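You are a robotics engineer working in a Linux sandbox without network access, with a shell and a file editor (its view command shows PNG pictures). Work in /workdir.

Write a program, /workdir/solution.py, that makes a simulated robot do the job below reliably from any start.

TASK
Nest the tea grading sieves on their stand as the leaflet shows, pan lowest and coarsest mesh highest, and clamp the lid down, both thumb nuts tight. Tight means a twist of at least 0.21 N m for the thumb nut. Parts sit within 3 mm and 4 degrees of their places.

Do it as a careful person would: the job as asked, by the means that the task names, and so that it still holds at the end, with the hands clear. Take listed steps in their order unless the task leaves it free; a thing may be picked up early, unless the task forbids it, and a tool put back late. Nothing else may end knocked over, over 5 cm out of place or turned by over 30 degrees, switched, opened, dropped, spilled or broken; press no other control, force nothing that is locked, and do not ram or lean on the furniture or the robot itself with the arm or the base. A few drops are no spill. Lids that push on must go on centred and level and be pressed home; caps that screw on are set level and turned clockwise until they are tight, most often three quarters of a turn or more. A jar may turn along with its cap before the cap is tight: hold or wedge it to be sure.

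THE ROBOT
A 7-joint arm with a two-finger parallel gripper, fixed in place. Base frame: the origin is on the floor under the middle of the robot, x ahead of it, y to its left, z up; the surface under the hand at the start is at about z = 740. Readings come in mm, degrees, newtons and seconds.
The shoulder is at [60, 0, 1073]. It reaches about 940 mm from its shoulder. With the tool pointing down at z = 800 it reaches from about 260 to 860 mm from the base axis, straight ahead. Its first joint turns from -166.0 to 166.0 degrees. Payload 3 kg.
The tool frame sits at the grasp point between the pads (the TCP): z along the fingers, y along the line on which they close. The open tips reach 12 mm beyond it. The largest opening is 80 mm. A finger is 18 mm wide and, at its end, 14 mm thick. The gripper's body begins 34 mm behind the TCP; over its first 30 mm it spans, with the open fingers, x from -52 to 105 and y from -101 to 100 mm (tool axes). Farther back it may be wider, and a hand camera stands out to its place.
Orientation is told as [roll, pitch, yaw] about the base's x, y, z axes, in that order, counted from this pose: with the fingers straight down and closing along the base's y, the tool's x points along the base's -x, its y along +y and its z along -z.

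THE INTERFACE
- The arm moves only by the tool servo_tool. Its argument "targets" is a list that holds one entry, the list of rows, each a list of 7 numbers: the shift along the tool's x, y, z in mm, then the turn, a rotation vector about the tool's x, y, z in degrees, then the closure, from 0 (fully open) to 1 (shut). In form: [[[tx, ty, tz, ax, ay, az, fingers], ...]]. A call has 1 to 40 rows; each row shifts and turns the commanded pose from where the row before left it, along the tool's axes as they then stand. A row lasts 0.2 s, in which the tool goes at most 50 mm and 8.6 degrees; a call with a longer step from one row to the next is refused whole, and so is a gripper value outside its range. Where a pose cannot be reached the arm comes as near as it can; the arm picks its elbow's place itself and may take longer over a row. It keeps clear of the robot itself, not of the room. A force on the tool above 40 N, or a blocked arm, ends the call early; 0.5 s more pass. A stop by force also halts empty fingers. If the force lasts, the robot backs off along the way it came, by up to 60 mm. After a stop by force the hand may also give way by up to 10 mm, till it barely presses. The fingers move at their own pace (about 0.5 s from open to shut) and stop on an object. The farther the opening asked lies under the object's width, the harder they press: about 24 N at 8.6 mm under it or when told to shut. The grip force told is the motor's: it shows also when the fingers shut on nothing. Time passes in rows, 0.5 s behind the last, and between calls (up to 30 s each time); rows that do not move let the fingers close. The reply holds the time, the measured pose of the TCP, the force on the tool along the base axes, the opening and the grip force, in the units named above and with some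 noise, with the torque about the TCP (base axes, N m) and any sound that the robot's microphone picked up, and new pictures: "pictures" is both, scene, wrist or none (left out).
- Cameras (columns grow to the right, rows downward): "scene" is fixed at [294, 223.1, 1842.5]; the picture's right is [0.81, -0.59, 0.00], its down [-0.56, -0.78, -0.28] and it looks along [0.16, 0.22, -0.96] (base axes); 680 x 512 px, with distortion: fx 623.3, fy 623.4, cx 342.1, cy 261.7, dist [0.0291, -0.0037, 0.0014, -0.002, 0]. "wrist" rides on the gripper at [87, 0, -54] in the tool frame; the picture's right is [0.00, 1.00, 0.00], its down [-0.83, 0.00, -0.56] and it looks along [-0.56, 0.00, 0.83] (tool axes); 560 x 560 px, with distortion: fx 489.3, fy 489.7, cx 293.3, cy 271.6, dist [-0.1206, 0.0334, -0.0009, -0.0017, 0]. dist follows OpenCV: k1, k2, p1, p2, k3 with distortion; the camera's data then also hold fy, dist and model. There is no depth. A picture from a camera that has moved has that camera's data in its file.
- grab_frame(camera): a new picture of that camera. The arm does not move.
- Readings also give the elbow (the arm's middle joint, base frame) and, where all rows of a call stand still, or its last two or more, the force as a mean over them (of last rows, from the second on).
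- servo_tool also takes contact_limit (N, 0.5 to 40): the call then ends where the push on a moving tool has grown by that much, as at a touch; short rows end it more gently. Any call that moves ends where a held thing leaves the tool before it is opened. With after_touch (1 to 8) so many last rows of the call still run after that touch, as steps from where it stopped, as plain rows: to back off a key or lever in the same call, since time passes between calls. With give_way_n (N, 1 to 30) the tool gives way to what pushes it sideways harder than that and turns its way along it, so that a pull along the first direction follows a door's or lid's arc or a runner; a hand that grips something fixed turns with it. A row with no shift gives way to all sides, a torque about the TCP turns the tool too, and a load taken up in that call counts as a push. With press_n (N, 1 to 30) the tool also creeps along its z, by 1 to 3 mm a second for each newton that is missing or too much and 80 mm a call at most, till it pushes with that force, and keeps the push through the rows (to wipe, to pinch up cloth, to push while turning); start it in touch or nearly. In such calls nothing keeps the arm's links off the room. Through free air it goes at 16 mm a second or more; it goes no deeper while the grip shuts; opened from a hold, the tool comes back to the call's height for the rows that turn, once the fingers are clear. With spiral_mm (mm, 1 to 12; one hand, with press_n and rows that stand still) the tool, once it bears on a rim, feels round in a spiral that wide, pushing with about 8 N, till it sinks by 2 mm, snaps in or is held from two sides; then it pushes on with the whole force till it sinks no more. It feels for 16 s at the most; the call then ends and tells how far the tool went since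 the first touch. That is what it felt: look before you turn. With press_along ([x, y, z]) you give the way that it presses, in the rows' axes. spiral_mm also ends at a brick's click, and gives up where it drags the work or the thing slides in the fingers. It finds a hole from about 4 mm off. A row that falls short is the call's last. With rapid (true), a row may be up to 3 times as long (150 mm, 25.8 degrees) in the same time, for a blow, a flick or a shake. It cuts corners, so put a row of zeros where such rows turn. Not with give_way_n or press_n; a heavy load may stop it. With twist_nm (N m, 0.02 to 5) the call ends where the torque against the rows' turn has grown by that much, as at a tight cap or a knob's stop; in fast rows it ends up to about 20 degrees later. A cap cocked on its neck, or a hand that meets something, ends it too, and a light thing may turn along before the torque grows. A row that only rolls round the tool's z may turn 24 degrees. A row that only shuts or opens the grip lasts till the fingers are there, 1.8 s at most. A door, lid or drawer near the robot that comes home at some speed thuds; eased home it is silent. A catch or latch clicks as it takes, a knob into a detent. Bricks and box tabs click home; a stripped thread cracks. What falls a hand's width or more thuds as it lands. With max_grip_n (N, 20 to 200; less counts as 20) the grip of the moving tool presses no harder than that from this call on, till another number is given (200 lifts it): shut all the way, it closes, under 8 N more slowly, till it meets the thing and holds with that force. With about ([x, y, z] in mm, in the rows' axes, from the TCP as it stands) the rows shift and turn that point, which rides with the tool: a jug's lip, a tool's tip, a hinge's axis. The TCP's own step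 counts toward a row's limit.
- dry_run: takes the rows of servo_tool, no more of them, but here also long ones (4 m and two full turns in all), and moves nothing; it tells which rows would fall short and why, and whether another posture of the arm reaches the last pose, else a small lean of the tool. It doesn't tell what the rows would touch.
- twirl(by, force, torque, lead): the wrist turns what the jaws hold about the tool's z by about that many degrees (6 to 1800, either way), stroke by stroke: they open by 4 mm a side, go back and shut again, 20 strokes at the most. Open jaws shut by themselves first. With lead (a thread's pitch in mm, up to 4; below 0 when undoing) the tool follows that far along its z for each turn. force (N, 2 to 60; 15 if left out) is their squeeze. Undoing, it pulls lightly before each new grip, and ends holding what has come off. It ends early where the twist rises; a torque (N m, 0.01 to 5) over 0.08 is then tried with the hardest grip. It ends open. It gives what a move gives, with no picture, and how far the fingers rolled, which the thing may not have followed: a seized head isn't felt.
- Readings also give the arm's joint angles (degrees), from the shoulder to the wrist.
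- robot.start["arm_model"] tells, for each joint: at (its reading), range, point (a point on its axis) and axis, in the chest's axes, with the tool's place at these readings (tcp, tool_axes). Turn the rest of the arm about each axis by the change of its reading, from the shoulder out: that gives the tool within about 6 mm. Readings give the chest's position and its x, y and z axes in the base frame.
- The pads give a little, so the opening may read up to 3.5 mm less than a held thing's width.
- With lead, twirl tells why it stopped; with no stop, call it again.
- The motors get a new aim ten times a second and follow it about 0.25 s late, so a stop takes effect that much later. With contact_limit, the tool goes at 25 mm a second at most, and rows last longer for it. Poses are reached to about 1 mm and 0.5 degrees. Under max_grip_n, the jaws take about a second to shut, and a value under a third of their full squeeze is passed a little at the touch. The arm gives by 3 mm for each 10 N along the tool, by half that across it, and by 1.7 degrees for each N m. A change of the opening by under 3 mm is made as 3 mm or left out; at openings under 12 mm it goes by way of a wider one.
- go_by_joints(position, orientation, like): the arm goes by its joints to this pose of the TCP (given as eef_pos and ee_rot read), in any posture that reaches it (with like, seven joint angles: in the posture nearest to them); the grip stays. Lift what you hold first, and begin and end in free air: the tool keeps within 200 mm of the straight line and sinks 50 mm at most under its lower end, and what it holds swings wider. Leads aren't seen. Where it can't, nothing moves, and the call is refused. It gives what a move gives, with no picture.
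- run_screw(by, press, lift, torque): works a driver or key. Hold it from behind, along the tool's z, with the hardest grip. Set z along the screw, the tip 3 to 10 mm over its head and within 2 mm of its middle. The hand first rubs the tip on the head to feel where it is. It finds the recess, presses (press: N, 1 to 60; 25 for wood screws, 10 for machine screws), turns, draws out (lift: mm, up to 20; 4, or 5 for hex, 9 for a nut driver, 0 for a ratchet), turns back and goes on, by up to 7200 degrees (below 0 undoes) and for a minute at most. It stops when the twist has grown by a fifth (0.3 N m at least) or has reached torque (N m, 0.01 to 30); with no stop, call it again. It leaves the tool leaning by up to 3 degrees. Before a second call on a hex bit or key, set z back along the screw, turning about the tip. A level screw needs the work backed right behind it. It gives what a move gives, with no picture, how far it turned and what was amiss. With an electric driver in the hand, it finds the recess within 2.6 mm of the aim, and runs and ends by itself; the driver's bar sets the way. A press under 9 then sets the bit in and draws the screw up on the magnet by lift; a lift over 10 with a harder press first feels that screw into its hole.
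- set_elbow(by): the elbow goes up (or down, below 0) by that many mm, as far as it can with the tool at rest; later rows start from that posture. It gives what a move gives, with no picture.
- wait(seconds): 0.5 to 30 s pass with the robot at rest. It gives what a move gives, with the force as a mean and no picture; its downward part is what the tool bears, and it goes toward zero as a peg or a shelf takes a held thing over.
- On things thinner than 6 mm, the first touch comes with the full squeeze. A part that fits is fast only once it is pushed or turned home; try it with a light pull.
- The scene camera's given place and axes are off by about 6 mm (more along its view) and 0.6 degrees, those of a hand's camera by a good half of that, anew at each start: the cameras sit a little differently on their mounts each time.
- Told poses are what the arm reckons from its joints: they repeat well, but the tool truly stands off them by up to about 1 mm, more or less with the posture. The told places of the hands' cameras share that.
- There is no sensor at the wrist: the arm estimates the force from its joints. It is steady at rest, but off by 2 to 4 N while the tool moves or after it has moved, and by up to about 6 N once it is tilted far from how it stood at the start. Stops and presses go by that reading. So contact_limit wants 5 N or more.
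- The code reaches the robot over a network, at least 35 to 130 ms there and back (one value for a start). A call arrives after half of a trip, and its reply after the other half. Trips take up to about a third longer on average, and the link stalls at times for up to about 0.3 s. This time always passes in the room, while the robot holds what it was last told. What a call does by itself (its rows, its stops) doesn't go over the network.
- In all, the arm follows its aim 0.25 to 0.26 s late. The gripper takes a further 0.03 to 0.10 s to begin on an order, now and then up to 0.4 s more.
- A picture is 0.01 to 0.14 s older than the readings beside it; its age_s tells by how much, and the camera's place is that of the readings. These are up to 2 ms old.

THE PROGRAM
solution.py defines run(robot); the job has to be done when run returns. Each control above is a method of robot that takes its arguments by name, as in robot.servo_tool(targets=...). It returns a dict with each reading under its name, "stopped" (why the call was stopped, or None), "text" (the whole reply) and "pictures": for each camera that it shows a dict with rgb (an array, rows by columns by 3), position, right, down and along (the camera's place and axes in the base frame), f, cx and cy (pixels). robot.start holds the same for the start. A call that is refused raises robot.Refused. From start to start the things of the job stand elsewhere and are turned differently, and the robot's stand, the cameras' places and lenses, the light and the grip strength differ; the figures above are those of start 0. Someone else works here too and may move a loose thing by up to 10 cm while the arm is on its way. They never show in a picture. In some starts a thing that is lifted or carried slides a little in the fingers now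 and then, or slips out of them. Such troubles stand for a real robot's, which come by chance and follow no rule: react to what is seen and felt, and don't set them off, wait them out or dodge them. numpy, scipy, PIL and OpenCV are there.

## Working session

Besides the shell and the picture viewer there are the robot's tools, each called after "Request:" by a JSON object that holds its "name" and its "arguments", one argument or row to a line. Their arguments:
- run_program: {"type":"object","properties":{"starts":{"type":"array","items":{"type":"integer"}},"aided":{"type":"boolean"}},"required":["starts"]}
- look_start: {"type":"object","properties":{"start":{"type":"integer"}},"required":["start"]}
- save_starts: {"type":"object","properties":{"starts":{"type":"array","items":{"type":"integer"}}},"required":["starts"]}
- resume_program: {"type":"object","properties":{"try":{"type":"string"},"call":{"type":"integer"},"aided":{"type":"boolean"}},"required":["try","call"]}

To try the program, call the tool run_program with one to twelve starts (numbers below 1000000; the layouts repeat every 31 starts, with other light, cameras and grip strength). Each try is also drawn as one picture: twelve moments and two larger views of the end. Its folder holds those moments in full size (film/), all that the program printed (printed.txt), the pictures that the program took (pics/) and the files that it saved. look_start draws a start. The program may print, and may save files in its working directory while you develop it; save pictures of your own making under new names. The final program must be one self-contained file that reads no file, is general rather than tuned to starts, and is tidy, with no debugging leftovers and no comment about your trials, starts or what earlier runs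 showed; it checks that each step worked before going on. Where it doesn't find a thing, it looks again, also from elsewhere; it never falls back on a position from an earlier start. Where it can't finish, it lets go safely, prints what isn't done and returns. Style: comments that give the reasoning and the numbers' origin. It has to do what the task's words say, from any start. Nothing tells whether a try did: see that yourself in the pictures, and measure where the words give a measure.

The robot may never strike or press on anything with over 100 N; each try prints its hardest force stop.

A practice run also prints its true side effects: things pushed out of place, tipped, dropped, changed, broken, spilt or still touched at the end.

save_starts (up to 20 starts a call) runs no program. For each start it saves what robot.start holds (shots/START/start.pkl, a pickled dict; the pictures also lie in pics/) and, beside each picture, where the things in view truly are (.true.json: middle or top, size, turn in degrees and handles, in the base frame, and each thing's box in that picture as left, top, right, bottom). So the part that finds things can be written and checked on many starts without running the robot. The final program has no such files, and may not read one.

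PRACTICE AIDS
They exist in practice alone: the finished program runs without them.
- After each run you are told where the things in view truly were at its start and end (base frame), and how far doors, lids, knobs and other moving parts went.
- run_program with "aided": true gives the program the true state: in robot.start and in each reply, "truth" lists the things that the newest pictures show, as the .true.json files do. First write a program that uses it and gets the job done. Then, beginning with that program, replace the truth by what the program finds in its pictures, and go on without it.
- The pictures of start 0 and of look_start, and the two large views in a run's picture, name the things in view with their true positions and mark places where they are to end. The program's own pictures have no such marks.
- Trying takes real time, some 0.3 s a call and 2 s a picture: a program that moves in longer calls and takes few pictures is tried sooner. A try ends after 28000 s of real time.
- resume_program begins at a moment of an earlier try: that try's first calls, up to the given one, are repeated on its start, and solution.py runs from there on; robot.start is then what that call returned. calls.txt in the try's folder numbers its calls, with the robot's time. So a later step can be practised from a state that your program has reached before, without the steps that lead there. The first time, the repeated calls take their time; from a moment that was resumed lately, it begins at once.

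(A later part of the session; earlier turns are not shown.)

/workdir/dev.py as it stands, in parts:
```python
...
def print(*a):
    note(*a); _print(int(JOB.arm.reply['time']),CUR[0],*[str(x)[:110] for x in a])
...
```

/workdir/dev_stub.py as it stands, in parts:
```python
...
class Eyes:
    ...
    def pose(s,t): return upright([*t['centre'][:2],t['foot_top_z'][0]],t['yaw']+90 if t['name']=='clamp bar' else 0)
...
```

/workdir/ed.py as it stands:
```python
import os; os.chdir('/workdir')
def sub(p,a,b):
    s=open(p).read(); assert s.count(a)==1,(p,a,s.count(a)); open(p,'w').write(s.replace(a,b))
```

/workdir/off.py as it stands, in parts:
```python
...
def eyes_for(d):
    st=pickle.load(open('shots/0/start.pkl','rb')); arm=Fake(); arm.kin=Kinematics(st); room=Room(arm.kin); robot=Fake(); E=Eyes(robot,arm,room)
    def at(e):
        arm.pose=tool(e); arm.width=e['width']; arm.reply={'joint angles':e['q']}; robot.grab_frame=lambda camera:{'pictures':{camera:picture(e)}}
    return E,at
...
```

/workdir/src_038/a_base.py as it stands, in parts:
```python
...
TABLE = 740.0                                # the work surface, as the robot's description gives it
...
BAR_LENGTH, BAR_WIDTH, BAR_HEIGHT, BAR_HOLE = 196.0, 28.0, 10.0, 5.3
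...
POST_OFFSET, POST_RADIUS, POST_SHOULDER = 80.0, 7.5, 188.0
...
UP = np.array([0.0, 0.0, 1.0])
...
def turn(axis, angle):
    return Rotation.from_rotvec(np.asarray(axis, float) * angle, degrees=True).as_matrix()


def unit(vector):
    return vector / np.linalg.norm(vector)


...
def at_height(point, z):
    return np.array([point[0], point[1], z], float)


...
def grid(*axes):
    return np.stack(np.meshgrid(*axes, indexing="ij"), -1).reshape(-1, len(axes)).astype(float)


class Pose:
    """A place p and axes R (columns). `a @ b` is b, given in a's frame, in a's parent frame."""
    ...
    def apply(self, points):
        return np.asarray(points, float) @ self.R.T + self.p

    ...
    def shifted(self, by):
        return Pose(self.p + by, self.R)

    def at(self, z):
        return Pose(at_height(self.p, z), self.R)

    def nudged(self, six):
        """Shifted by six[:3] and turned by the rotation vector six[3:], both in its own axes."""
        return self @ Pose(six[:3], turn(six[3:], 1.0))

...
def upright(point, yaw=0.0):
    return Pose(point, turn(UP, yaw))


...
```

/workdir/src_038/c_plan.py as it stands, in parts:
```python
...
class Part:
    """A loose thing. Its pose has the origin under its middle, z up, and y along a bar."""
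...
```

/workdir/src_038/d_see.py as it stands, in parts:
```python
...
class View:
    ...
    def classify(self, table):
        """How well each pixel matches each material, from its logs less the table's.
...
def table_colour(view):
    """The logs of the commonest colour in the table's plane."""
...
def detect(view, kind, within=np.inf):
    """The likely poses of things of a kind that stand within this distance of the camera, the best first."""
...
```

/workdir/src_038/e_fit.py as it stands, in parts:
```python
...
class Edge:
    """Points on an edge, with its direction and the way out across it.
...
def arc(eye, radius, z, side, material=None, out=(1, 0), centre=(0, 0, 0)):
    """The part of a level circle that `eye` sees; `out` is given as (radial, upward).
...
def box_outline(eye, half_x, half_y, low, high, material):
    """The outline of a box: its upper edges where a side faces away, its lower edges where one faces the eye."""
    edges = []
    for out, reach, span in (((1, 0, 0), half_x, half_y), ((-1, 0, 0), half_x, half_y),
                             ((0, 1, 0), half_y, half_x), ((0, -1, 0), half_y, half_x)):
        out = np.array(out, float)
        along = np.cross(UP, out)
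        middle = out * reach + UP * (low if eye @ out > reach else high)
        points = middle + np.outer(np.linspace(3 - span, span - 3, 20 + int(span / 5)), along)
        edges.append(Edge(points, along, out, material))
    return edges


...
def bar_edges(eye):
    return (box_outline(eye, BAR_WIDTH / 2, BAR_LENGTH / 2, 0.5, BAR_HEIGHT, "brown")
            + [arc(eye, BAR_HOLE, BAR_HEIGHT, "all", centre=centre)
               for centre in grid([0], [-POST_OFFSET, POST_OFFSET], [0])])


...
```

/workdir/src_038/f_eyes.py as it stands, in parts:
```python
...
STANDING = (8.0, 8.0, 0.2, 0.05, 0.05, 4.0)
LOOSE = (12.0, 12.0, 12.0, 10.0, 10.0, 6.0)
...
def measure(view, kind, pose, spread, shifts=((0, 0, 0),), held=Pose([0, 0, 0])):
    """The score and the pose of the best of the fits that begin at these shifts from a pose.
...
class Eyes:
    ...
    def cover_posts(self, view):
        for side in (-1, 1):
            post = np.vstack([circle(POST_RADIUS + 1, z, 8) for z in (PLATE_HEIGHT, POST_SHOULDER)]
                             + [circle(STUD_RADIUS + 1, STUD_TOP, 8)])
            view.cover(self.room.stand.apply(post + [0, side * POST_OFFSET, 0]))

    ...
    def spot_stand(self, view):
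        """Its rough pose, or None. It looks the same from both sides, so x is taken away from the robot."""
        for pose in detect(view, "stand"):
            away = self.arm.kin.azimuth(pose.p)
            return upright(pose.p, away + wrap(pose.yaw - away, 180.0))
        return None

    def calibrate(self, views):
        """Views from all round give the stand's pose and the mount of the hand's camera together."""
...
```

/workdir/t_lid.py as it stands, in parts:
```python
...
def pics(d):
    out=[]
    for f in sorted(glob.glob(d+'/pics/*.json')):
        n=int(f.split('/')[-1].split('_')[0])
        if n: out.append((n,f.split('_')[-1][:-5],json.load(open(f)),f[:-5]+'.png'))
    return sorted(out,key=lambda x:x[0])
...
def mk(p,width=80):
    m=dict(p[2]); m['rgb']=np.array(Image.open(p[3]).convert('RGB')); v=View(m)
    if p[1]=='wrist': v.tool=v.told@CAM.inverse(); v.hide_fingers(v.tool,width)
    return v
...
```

View /workdir/v/s.png

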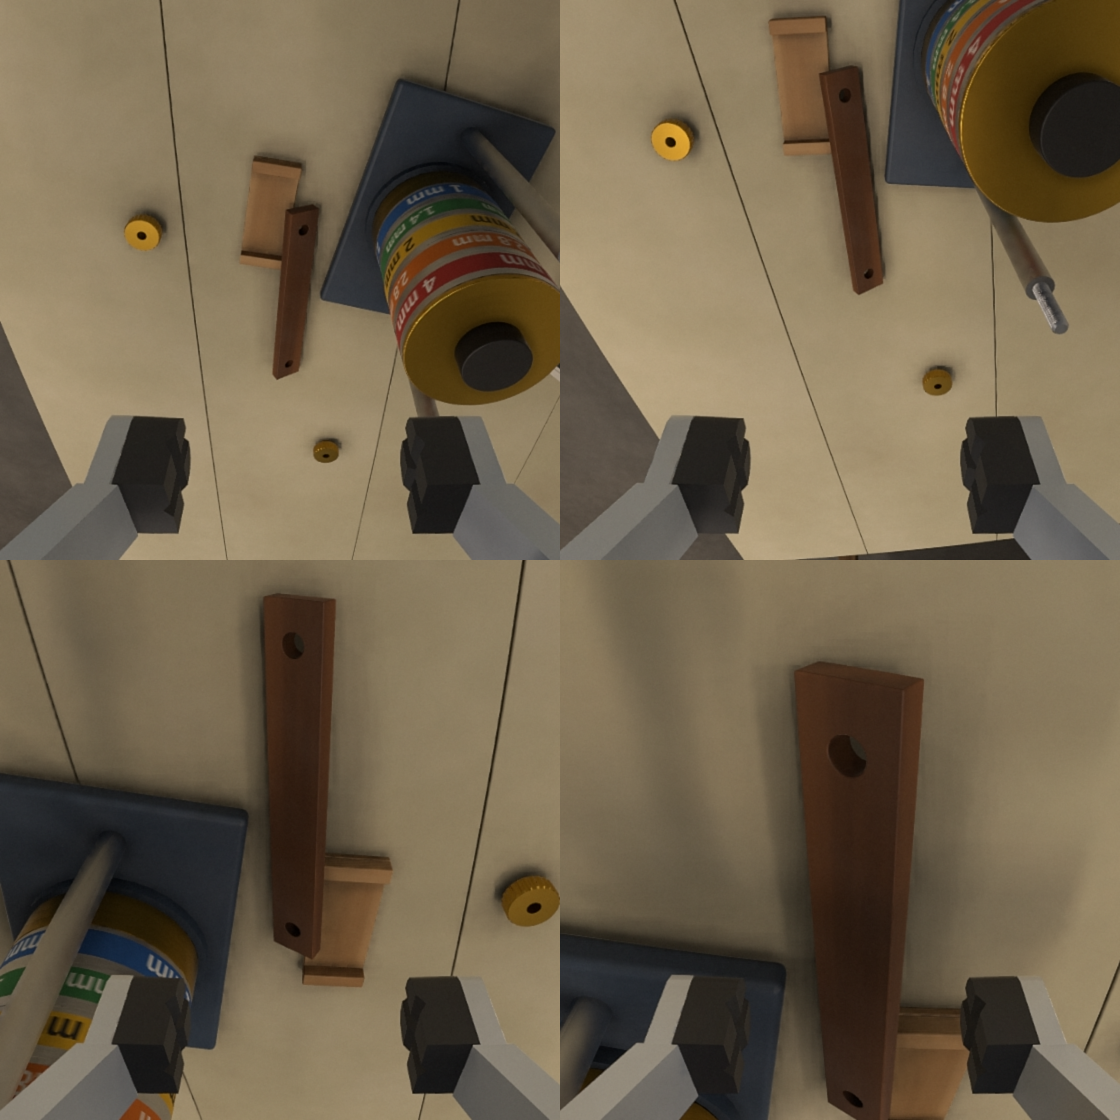

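```bash
cd /workdir && python - <<'E'
from ed import sub
sub('src/e_fit.py','''    """The outline of a box: its upper edges where a side faces away, its lower edges where one faces the eye."""''',
'''    """The outline of a box: those of its upper and lower edges where just one of the two faces shows."""''')
sub('src/e_fit.py','''        middle = out * reach + UP * (low if eye @ out > reach else high)
        points = middle + np.outer(np.linspace(3 - span, span - 3, 20 + int(span / 5)), along)
        edges.append(Edge(points, along, out, material))
''','''        points = out * reach + np.outer(np.linspace(3 - span, span - 3, 20 + int(span / 5)), along)
        edges += [Edge(points + UP * z, along, out + up * UP, material)
                  for z, up in ((low, -1), (high, 1)) if (eye @ out > reach) != (up * (eye[2] - z) > 0)]
''')
sub('src/e_fit.py','''    return (box_outline(eye, BAR_WIDTH / 2, BAR_LENGTH / 2, 0.5, BAR_HEIGHT, "brown")
            + [arc(eye, BAR_HOLE, BAR_HEIGHT, "all", centre=centre)
               for centre in grid([0], [-POST_OFFSET, POST_OFFSET], [0])])
''','''    edges = box_outline(eye, BAR_WIDTH / 2, BAR_LENGTH / 2, 0.5, BAR_HEIGHT, "brown")
    if abs(unit(eye)[2]) > 0.2:
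        edges += [arc(eye, BAR_HOLE, BAR_HEIGHT if eye[2] > 0 else 0.0, "all", centre=centre)
                  for centre in grid([0], [-POST_OFFSET, POST_OFFSET], [0])]
    return edges
''')
E
cat > t_bar.py <<'E'
from t_lid import *
def setup(d):
    P=pics(d); E,_=eyes_for(d)
    sc=mk(next(p for p in P if p[1]=='scene')); sc.classify(table_colour(sc)); E.scene=sc; E.room.stand=E.spot_stand(sc)
    W=[p for p in P if p[1]=='wrist']; E.calibrate([mk(p) for p in W[:6]])
    def get(n,w=46):
        v=mk(next(p for p in P if p[0]==n),w); v.pose=v.told.nudged(E.mount); v.classify(E.table); E.cover_posts(v); return v
    return E,get
if __name__=='__main__':
    E,get=setup('runs/038_start222')
    for n in (241,244,247,256,258,262,264):
        try: v=get(n)
        except StopIteration: continue
        D=detect(v,'bar',420); print(n,[(r.p.round(),round(r.yaw)) for r in D])
        rough=D[0] if D else upright([602,-105,740],-3)
        for z in (740,753):
            s,p=measure(v,'bar',rough.at(z),STANDING); print('   flat',z,round(s,2),p.p)
        s,p=measure(v,'bar',rough,LOOSE,grid([-8,8],[-8,8],[10])); print('   loose',round(s,2),p.p,round(p.tilt))
        for tilt in (-50,-25,0,25,50,90):
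            b=Part('bar',Pose([0,0,0],turn([0,1,0],tilt))); mid=b.pose.apply([0,0,5]); t=time.time()
            s,p=measure(v,'bar',upright(at_height(rough.p,TABLE+mid[2]-b.lowest),rough.yaw),(8,8,6,3,15,4),held=b.pose.shifted(-mid))
            print('   roll',tilt,round(s,2),p.apply([0,0,5]),'roll %.0f pitch %.1f yaw %.1f low %.1f  %.2fs'%(np.degrees(np.arctan2(-p.R[2,0],p.R[2,2])),np.degrees(np.arcsin(p.R[2,1])),p.yaw,Part('bar',p).lowest,time.time()-t))
E
python t_bar.py
```

```text
241 [(array([447.,  99., 740.]), 51)]
   flat 740 0.61 [447.49  99.62 739.97]
   flat 753 0.28 [446.28  98.1  753.  ]
   loose 0.92 [441.38 104.61 740.18] 1
   roll -50 0.59 [447.    99.   754.88] roll -45 pitch 0.0 yaw 51.6 low 741.4  0.03s
   roll -25 0.63 [447.06  99.39 748.34] roll -35 pitch -0.0 yaw 51.6 low 736.1  0.03s
   roll 0 0.61 [447.49  99.61 744.87] roll 0 pitch -0.0 yaw 51.6 low 739.8  0.02s
   roll 25 0.62 [447.31 100.34 748.23] roll 35 pitch -0.0 yaw 51.6 low 736.1  0.03s
   roll 50 0.59 [447.95 100.2  754.93] roll 45 pitch -0.1 yaw 51.5 low 741.4  0.02s
   roll 90 0.28 [443.8   94.97 754.41] roll 86 pitch 0.0 yaw 51.6 low 740.0  0.01s
247 []
   flat 740 0.0 [ 602. -105.  740.]
   flat 753 0.0 [ 602. -105.  753.]
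   loose 0.0 [ 602. -105.  740.] 0
   roll -50 0.0 [ 602.   -105.    753.94] roll -50 pitch 0.0 yaw -3.0 low 740.0  0.00s
   roll -25 0.0 [ 602.   -105.    750.45] roll -25 pitch 0.0 yaw -3.0 low 740.0  0.00s
   roll 0 0.0 [ 602. -105.  745.] roll -0 pitch 0.0 yaw -3.0 low 740.0  0.00s
   roll 25 0.0 [ 602.   -105.    750.45] roll 25 pitch 0.0 yaw -3.0 low 740.0  0.00s
   roll 50 0.0 [ 602.   -105.    753.94] roll 50 pitch 0.0 yaw -3.0 low 740.0  0.00s
   roll 90 0.0 [ 602. -105.  754.] roll 90 pitch 0.0 yaw -3.0 low 740.0  0.00s
256 [(array([ 602., -105.,  740.]), 0), (array([779., -48., 740.]), -249)]
   flat 740 0.56 [ 603.43 -108.87  740.01]
   flat 753 0.61 [ 603.53 -101.02  753.  ]
   loose 0.87 [ 601.03 -105.55  746.3 ] 31
   roll -50 0.53 [ 602.97 -105.51  758.63] roll -43 pitch -2.2 yaw -3.4 low 741.7  0.03s
   roll -25 0.87 [ 603.52 -106.46  749.57] roll 32 pitch -0.3 yaw -3.3 low 737.4  0.03s
   roll 0 0.88 [ 603.52 -107.18  748.53] roll 32 pitch -0.6 yaw -3.3 low 736.0  0.03s
   roll 25 0.87 [ 603.52 -105.99  750.27] roll 32 pitch -0.2 yaw -3.3 low 738.3  0.03s
   roll 50 0.88 [ 603.49 -104.58  752.3 ] roll 33 pitch 0.2 yaw -3.3 low 740.1  0.03s
   roll 90 0.28 [ 604.46 -102.69  753.08] roll 57 pitch 1.5 yaw -0.5 low 736.0  0.02s
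258 [(array([ 602., -104.,  740.]), 0)]
   flat 740 0.68 [ 602.91 -106.66  740.02]
   flat 753 0.69 [ 603.74 -104.11  752.98]
   loose 0.79 [ 601.29 -107.2   740.58] 15
   roll -50 0.61 [ 603.5  -103.97  756.95] roll -33 pitch -1.2 yaw -3.2 low 743.1  0.03s
   roll -25 0.63 [ 603.08 -104.48  749.94] roll -28 pitch -0.3 yaw -3.2 low 738.4  0.03s
   roll 0 0.69 [ 603.11 -105.78  749.27] roll -2 pitch -1.0 yaw -3.2 low 742.0  0.03s
   roll 25 0.93 [ 602.97 -105.84  750.14] roll 34 pitch -0.4 yaw -3.2 low 737.5  0.03s
   roll 50 0.93 [ 603.02 -105.63  750.86] roll 35 pitch -0.2 yaw -3.2 low 738.5  0.03s
   roll 90 0.93 [ 602.98 -105.77  750.35] roll 34 pitch -0.3 yaw -3.2 low 737.8  0.03s
262 [(array([ 602., -158.,  740.]), 0)]
   flat 740 0.41 [ 599.75 -157.39  740.01]
   flat 753 0.36 [ 600.18 -157.4   753.  ]
   loose 0.55 [ 599.67 -157.41  746.3 ] 0
   roll -50 0.53 [ 599.48 -157.36  755.75] roll -37 pitch 0.1 yaw -3.3 low 743.2  0.03s
   roll -25 0.53 [ 599.51 -157.35  749.38] roll -30 pitch 0.1 yaw -3.3 low 737.8  0.03s
   roll 0 0.53 [ 599.36 -157.35  747.54] roll 10 pitch 0.4 yaw -3.3 low 739.7  0.03s
   roll 25 0.54 [ 599.66 -157.36  749.16] roll 31 pitch 0.3 yaw -3.3 low 737.2  0.03s
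   roll 50 0.53 [ 599.82 -157.38  755.62] roll 38 pitch 0.1 yaw -3.3 low 742.9  0.02s
   roll 90 0.32 [ 607.06 -157.79  754.16] roll 94 pitch 0.1 yaw -3.3 low 739.7  0.02s
264 [(array([ 601., -167.,  740.]), 0)]
   flat 740 0.25 [ 599.41 -166.91  740.  ]
   flat 753 0.26 [ 597.8  -166.81  753.  ]
   loose 0.51 [ 599.2  -159.34  744.49] 1
   roll -50 0.51 [ 598.48 -163.45  757.52] roll -42 pitch 0.3 yaw -3.3 low 743.9  0.03s
   roll -25 0.49 [ 598.65 -166.86  749.51] roll -26 pitch 0.2 yaw -3.3 low 738.5  0.03s
   roll 0 0.5 [ 598.72 -166.91  748.99] roll 2 pitch 0.3 yaw -3.3 low 742.8  0.03s
   roll 25 0.49 [ 598.98 -166.88  749.31] roll 27 pitch 0.2 yaw -3.3 low 738.2  0.03s
   roll 50 0.65 [ 601.16 -149.85  776.1 ] roll 61 pitch 0.2 yaw -3.4 low 761.1  0.03s
   roll 90 0.23 [ 601.08 -168.71  753.36] roll 99 pitch -0.6 yaw 3.8 low 737.7  0.01s
```

```bash
cd /workdir && ls && wc -l src/*.py && diff -r src src_038; md5sum solution.py
```

```text
TODO.txt
__pycache__
b1.txt
b2.txt
build.py
bundle.py
cal.pkl
cal1.0.pkl
cal2.2.pkl
camlib.py
data.py
dbg.py
dbg1.py
dbg2.py
dbg3.py
dbg4.py
dev.py
dev_stub.py
e1.py
e2.py
e3.py
e4.py
e5.py
e6.py
e7.py
e8.py
e_fit_tags.bak
ed.py
g_job_old.bak
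lib0.py
lib1.py
lid.pkl
off.py
offplan.py
p1.py
p2.py
p3.py
p4.py
pics
r102.py
r121.py
r125.py
r204.py
r92.py
res.py
runs
sheet.py
sheet2.py
shots
solution.py
src
src_025
src_035
src_038
st035.json
st1.py
start0
summary.py
t_17.py
t_17b.py
t_bar.py
t_cal.py
t_cmp.py
t_cmp2.py
t_col.py
t_det.py
t_drift.py
t_eyes.py
t_far.py
t_far2.py
t_flip.py
t_flip2.py
t_fp.py
t_hue.py
t_leaf.py
t_leaf2.py
t_lid.py
t_lid2.py
t_lie.py
t_lie2.py
t_moves.py
t_nut.py
t_obs.py
t_off.py
t_park.py
t_post.py
t_prof.py
t_search.py
t_shift.py
t_show.py
t_sp.py
t_st.py
t_stand.py
t_w.py
t_wrist.py
tr.py
unused.py
v
  144 src/a_base.py
  188 src/b_arm.py
  327 src/c_plan.py
  235 src/d_see.py
  199 src/e_fit.py
  244 src/f_eyes.py
  403 src/g_job.py
 1740 total
diff -r src/e_fit.py src_038/e_fit.py
47c47
<     """The outline of a box: those of its upper and lower edges where just one of the two faces shows."""
---
>     """The outline of a box: its upper edges where a side faces away, its lower edges where one faces the eye."""
53,55c53,55
<         points = out * reach + np.outer(np.linspace(3 - span, span - 3, 20 + int(span / 5)), along)
<         edges += [Edge(points + UP * z, along, out + up * UP, material)
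<                   for z, up in ((low, -1), (high, 1)) if (eye @ out > reach) != (up * (eye[2] - z) > 0)]
---
>         middle = out * reach + UP * (low if eye @ out > reach else high)
>         points = middle + np.outer(np.linspace(3 - span, span - 3, 20 + int(span / 5)), along)
>         edges.append(Edge(points, along, out, material))
94,98c94,96
<     edges = box_outline(eye, BAR_WIDTH / 2, BAR_LENGTH / 2, 0.5, BAR_HEIGHT, "brown")
<     if abs(unit(eye)[2]) > 0.2:
<         edges += [arc(eye, BAR_HOLE, BAR_HEIGHT if eye[2] > 0 else 0.0, "all", centre=centre)
<                   for centre in grid([0], [-POST_OFFSET, POST_OFFSET], [0])]
<     return edges
---
>     return (box_outline(eye, BAR_WIDTH / 2, BAR_LENGTH / 2, 0.5, BAR_HEIGHT, "brown")
>             + [arc(eye, BAR_HOLE, BAR_HEIGHT, "all", centre=centre)
>                for centre in grid([0], [-POST_OFFSET, POST_OFFSET], [0])])
53fc1f0a2215fc207a4826237f88eb1a  solution.py
```

```bash
cd /workdir && cat src/a_base.py src/b_arm.py
```

```text
"""Nest the tea sieves on their stand, put the lid and the clamp bar on, and tighten both thumb nuts.

Lengths are in mm, angles in degrees and forces in N, in the base frame unless a name says otherwise.
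"""
import itertools

import cv2
import numpy as np
from scipy.spatial.transform import Rotation

# ----------------------------------------------------------------------------------------------
# The kit. Sizes are those of the parts, measured in close pictures; heights count from a part's foot.
# ----------------------------------------------------------------------------------------------
TABLE = 740.0                                # the work surface, as the robot's description gives it
# The leaflet's order. The bands read 1, 1.4, 2, 2.8 and 4 mm, so the coarsest mesh ends highest.
STACK = ("pan", "blue sieve", "green sieve", "yellow sieve", "orange sieve", "red sieve", "lid")
RING_RADIUS, RING_INSIDE, RING_HEIGHT, RIM_BEVEL = 52.0, 48.6, 32.0, 2.0
SKIRT = 8.0                                  # the narrower foot that enters the ring below
PITCH = RING_HEIGHT - SKIRT                  # what each nested ring adds to the stack
WALL_RADIUS = (RING_RADIUS + RING_INSIDE) / 2
OUTER_BAND, INNER_BAND = (11.0, 27.0), (17.0, 26.0)    # the heights of a sieve's coloured bands
LID_PLATE, LID_HEIGHT, KNOB_RADIUS = 11.0, 27.0, 20.8
BAR_LENGTH, BAR_WIDTH, BAR_HEIGHT, BAR_HOLE = 196.0, 28.0, 10.0, 5.3
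REST_LENGTH, REST_WIDTH, REST_HEIGHT = 100.0, 40.0, 13.0
NUT_RADIUS, NUT_HEIGHT, NUT_HOLE = 16.0, 17.0, 4.3
BOSS_RADIUS, BOSS_HEIGHT = 9.0, 6.4          # the foot under a nut's knurled disc
DISC = (0.0, 0.0, (BOSS_HEIGHT + NUT_HEIGHT) / 2)
PLATE_LENGTH, PLATE_WIDTH, PLATE_HEIGHT = 210.0, 136.0, 16.0
POST_OFFSET, POST_RADIUS, POST_SHOULDER = 80.0, 7.5, 188.0
SEAT_RADIUS, SEAT_TOP = 55.8, 23.0           # the ring on the plate that takes the pan
STUD_RADIUS, STUD_TIP, STUD_TOP, THREAD_PITCH = 4.0, 2.8, 219.0, 1.25
LEAFLET_WIDTH, LEAFLET_LENGTH, LEAFLET_LEAN = 422.0, 300.0, 60.0

UP = np.array([0.0, 0.0, 1.0])
TOOL_DOWN = np.diag([-1.0, 1.0, -1.0])       # the tool's axes at roll = pitch = yaw = 0


class Trouble(Exception):
    """A step did not work out; the caller may look again and repeat it."""


# ----------------------------------------------------------------------------------------------
# Geometry
# ----------------------------------------------------------------------------------------------
def turn(axis, angle):
    return Rotation.from_rotvec(np.asarray(axis, float) * angle, degrees=True).as_matrix()


def unit(vector):
    return vector / np.linalg.norm(vector)


def heading(angle):
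    return np.array([np.cos(np.radians(angle)), np.sin(np.radians(angle)), 0.0])


def bearing(vector):
    return float(np.degrees(np.arctan2(vector[1], vector[0])))


def wrap(angle, period=360.0):
    return (angle + period / 2) % period - period / 2


def gap(a, b):
    """The distance between two points as seen from above."""
    return float(np.hypot(a[0] - b[0], a[1] - b[1]))


def at_height(point, z):
    return np.array([point[0], point[1], z], float)


def circle(radius, z, count=36):
    a = np.linspace(0, 2 * np.pi, count, endpoint=False)
    return np.c_[radius * np.cos(a), radius * np.sin(a), np.full(count, float(z))]


def grid(*axes):
    return np.stack(np.meshgrid(*axes, indexing="ij"), -1).reshape(-1, len(axes)).astype(float)


class Pose:
    """A place p and axes R (columns). `a @ b` is b, given in a's frame, in a's parent frame."""

    def __init__(self, p, R=None):
        self.p = np.array(p, float)
        self.R = np.eye(3) if R is None else np.array(R, float)

    def __matmul__(self, other):
        return Pose(self.p + self.R @ other.p, self.R @ other.R)

    def inverse(self):
        return Pose(-self.R.T @ self.p, self.R.T)

    def apply(self, points):
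        return np.asarray(points, float) @ self.R.T + self.p

    def local(self, points):
        return (np.asarray(points, float) - self.p) @ self.R

    def shifted(self, by):
        return Pose(self.p + by, self.R)

    def at(self, z):
        return Pose(at_height(self.p, z), self.R)

    def nudged(self, six):
        """Shifted by six[:3] and turned by the rotation vector six[3:], both in its own axes."""
        return self @ Pose(six[:3], turn(six[3:], 1.0))

    def angle_to(self, other):
        return float(np.degrees(Rotation.from_matrix(self.R.T @ other.R).magnitude()))

    def towards(self, other, share):
        vector = Rotation.from_matrix(self.R.T @ other.R).as_rotvec(degrees=True)
        return Pose(self.p + share * (other.p - self.p), self.R @ turn(vector, share))

    @property
    def yaw(self):
        """The turn about the vertical, for a part and for the tool alike."""
        return bearing(self.R[:, 1]) - 90.0

    @property
    def tilt(self):
        return float(np.degrees(np.arccos(min(1.0, abs(self.R[2, 2])))))


def upright(point, yaw=0.0):
    return Pose(point, turn(UP, yaw))


def tool_down(point, yaw):
    return Pose(point, turn(UP, yaw) @ TOOL_DOWN)


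def steps(poses, shift, angle):
    """The poses that cut the way through `poses` into steps of at most this shift and angle."""
    out = []
    for a, b in zip(poses, poses[1:]):
        count = int(np.ceil(max(np.linalg.norm(b.p - a.p) / shift, a.angle_to(b) / angle, 1e-6)))
        out += [a.towards(b, (i + 1) / count) for i in range(count)]
    return out


# ----------------------------------------------------------------------------------------------
# The arm
# ----------------------------------------------------------------------------------------------
class Kinematics:
    """The arm's chain as robot.start describes it, always solved with the elbow straight up."""

    def __init__(self, start):
        model = start["arm_model"]
        chest = Pose(start["chest position"], np.array(start["chest axes"]).T)
        self.zero = np.array(model["at"], float)
        self.limits = np.array(model["range"], float)
        self.points = chest.apply(model["point"])
        self.axes = np.array(model["axis"]) @ chest.R.T
        self.axes /= np.linalg.norm(self.axes, axis=1)[:, None]
        self.tool = chest @ Pose(model["tcp"], Rotation.from_matrix(np.array(model["tool_axes"]).T).as_matrix())
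        self.shoulder = self.points[1]

    def forward(self, angles):
        """The tool's pose, and a point on each joint's axis with that axis."""
        turns = Rotation.from_rotvec(self.axes * (angles - self.zero)[:, None], degrees=True).as_matrix()
        R, p = np.eye(3), np.zeros(3)
        points, axes = np.empty((7, 3)), np.empty((7, 3))
        for i in range(7):
            points[i], axes[i] = R @ self.points[i] + p, R @ self.axes[i]
            R = R @ turns[i]
            p = points[i] - R @ self.points[i]
        return Pose(p, R) @ self.tool, points, axes

    def azimuth(self, point):
        return bearing(point - self.shoulder)

    def wrist(self, pose):
        """The wrist's centre, and the way from there along the forearm.

        The centre lies 210 mm up the tool, then 88 mm square to that towards the elbow. The elbow is 327 mm
        from the shoulder and 393 mm from the wrist, and the forearm's axis passes it 12 degrees higher.
        """
        top, axis = pose.p - 210.0 * pose.R[:, 2], pose.R[:, 2]
        forearm = unit(at_height(self.shoulder - top, 0.0))
        for _ in range(1 if pose.tilt < 3.0 else 4):
            back = self.shoulder - top - 88.0 * unit(forearm - (forearm @ axis) * axis)
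            length = np.linalg.norm(back)
            cosine = (length ** 2 + 393.0 ** 2 - 327.0 ** 2) / (2 * length * 393.0)
            rise = np.arccos(np.clip(cosine, -1, 1)) + np.radians(12.0)
            forearm = np.cos(rise) * back / length + np.sin(rise) * unit(UP - back[2] * back / length ** 2)
        return self.shoulder - back, forearm

    def stretch(self, pose):
        """From the shoulder to the wrist's centre: 719 mm with the arm straight."""
        return float(np.linalg.norm(self.wrist(pose)[0] - self.shoulder))

    def roll(self, pose):
        """About what the last joint reads at this pose."""
        middle = self.limits[6].mean()
        return middle + wrap(-bearing(pose.local(self.wrist(pose)[0])) - middle)

    def within_reach(self, pose):
        """A quick test. Under 225 mm of stretch the elbow is folded to its stop."""
        return 225.0 < self.stretch(pose) < 712.0 and abs(self.roll(pose) - self.limits[6].mean()) < 156.0

    def inverse(self, pose):
        """The joint angles of this pose with the third joint at 0, or None."""
        angles = np.array([self.azimuth(pose.p), 25.0, 0.0, 115.0, 0.0, 40.0, self.roll(pose)])
        free = [0, 1, 3, 4, 5, 6]
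        for _ in range(40):
            tool, points, axes = self.forward(angles)
            # 300 mm of shift weigh as much as one radian of turn.
            error = np.r_[(pose.p - tool.p) / 300.0, Rotation.from_matrix(pose.R @ tool.R.T).as_rotvec()]
            if np.linalg.norm(error) < 1e-3:
                inside = (angles > self.limits[:, 0] + 2).all() and (angles < self.limits[:, 1] - 2).all()
                return angles if inside else None
            J = np.vstack([np.cross(axes, tool.p - points).T / 300.0, axes.T])[:, free]
            step = np.degrees(np.linalg.solve(J.T @ J + 1e-4 * np.eye(6), J.T @ error))
            angles[free] += step * min(1.0, 20.0 / np.abs(step).max())
        return None


class Arm:
    """Moves by absolute poses. servo_tool takes steps from the commanded pose, so that is kept as `aim`."""

    SPEED = 110.0    # mm/s. The stop by force comes 0.25 s late; at this pace a collision stays under 100 N.
    TOUCH = 6.0      # N. The force reading wanders by up to 4 N while the tool moves.
    PUSH = 10.0      # N. Enough to slide a nut over the chamfer of its stud.

    def __init__(self, robot):
        self.robot = robot
        self.kin = Kinematics(robot.start)
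        self.closure = 0.0
        self.squeeze = 0.0    # the hardest grip so far
        self.read(robot.start)
        self.aim = self.pose

    def read(self, reply):
        self.reply = reply
        self.pose = Pose(reply["eef_pos"],
                         Rotation.from_euler("xyz", reply["ee_rot"], degrees=True).as_matrix() @ TOOL_DOWN)
        self.width = float(reply["width"])
        self.squeeze = max(self.squeeze, reply["finger_force"])
        return reply

    def miss(self, goal):
        return float(np.linalg.norm(self.pose.p - goal.p))

    def send(self, poses, **options):
        """One servo_tool call, a row for each pose. Returns why it stopped, or None."""
        rows = []
        for a, b in zip([self.aim] + poses, poses):
            step = a.inverse() @ b
            vector = Rotation.from_matrix(step.R).as_rotvec(degrees=True)
            rows.append([float(v) for v in (*step.p, *vector, self.closure)])
        stopped = self.read(self.robot.servo_tool(targets=[rows], **options))["stopped"]
        # A stop, a press or a row that falls short leaves the commanded pose where the tool is.
        lost = stopped or "press_n" in options or self.miss(poses[-1]) > 3.0 or self.pose.angle_to(poses[-1]) > 1.5
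        self.aim = self.pose if lost else poses[-1]
        return stopped

    def move(self, *goals, speed=SPEED, wary=False):
        """Straight lines through free air; raises Trouble where the tool does not arrive.

        A wary move is slow and ends at a light touch.
        """
        poses = steps([self.aim, *goals], 4.0 if wary else speed * 0.2, 8.0)
        for first in range(0, len(poses), 40):
            part = poses[first:first + 40]
            stopped = self.send(part, **({"contact_limit": self.PUSH} if wary else {}))
            if stopped:
                raise Trouble(stopped)
            if self.miss(part[-1]) > 8.0:
                raise Trouble("the arm fell short of a pose")

    def settle(self, goal, tolerance=0.45):
        """Move, then take out what friction in the joints has left over (up to 1 mm)."""
        self.move(goal, speed=60.0)
        for _ in range(3):
            if gap(self.pose.p, goal.p) < tolerance and self.pose.angle_to(goal) < 0.4:
                break
            share = self.pose.towards(goal, 0.8)
            self.move(self.aim @ (self.pose.inverse() @ share))

    def feel(self, by, force=TOUCH):
        """Shift slowly and stop at a touch. Returns whether there was one."""
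        stopped = self.send(steps([self.aim, self.aim.shifted(by)], 3.0, 8.0)[:40], contact_limit=force)
        if stopped and "force" not in stopped:
            raise Trouble(stopped)
        return bool(stopped)

    def ease_in(self):
        """Press down and feel round until what the hand holds sinks into its place."""
        if not self.send([self.aim] * 5, press_n=8, spiral_mm=4, press_along=(-self.aim.R[2]).tolist()):
            # Only a stop sets the commanded pose back to the measured one; it may be several mm off now.
            self.jump(self.pose, self.reply["joint angles"])

    def jump(self, goal, like=None):
        """Go by the joints, high over the work. This also puts the elbow back up: it wanders in servo rows."""
        angles = self.kin.inverse(goal) if like is None else np.array(like)
        if angles is None:
            raise Trouble("a pose is out of reach")
        rpy = Rotation.from_matrix(goal.R @ TOOL_DOWN).as_euler("xyz", degrees=True)
        try:
            reply = self.robot.go_by_joints(position=goal.p.tolist(), orientation=rpy.tolist(), like=angles.tolist())
        except self.robot.Refused:
            # The same way in servo rows, kept from sinking under its lower end.
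            way = [self.kin.forward(between)[0] for between in np.linspace(self.reply["joint angles"], angles, 12)]
            floor = min(self.aim.p[2], goal.p[2])
            return self.move(*[pose.at(max(pose.p[2], floor)) for pose in way[1:-1]], goal)
        self.read(reply)
        self.aim = goal if self.miss(goal) < 3.0 else self.pose
        if reply["stopped"] or self.miss(goal) > 8.0:
            raise Trouble(reply["stopped"] or "the arm fell short of a pose")

    def jaws(self, opening):
        self.closure = float(np.clip(1.0 - opening / 80.0, 0.0, 1.0))
        self.send([self.aim] * 2)

    def twirl(self, angle, opening):
        """Turn the nut between the fingers, clockwise from above. Returns whether the full torque was reached."""
        # Tight is 0.21 N m, and the torque read from the joints is good to about 0.1. Under 26 N of squeeze the
        # fingers slide over the ribs soon after 0.35; from about 0.5 on the loose stand turns along.
        torque = float(np.clip(self.squeeze / 75.0, 0.35, 0.4))
        roll, lead = self.reply["joint angles"][6], THREAD_PITCH if angle > 0 else -THREAD_PITCH
        reply = self.read(self.robot.twirl(by=angle, force=25, torque=torque, lead=lead))
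        self.aim = self.pose
        self.jaws(opening)
        # The last stroke may end over half a turn on, where the shorter way back is barred by the joint's stop.
        back = np.array([0, 0, 0, 0, 0, roll - reply["joint angles"][6]])
        self.move(self.aim.nudged(back / 2), self.aim.nudged(back))
        return "torque asked for" in (reply["stopped"] or "")
```

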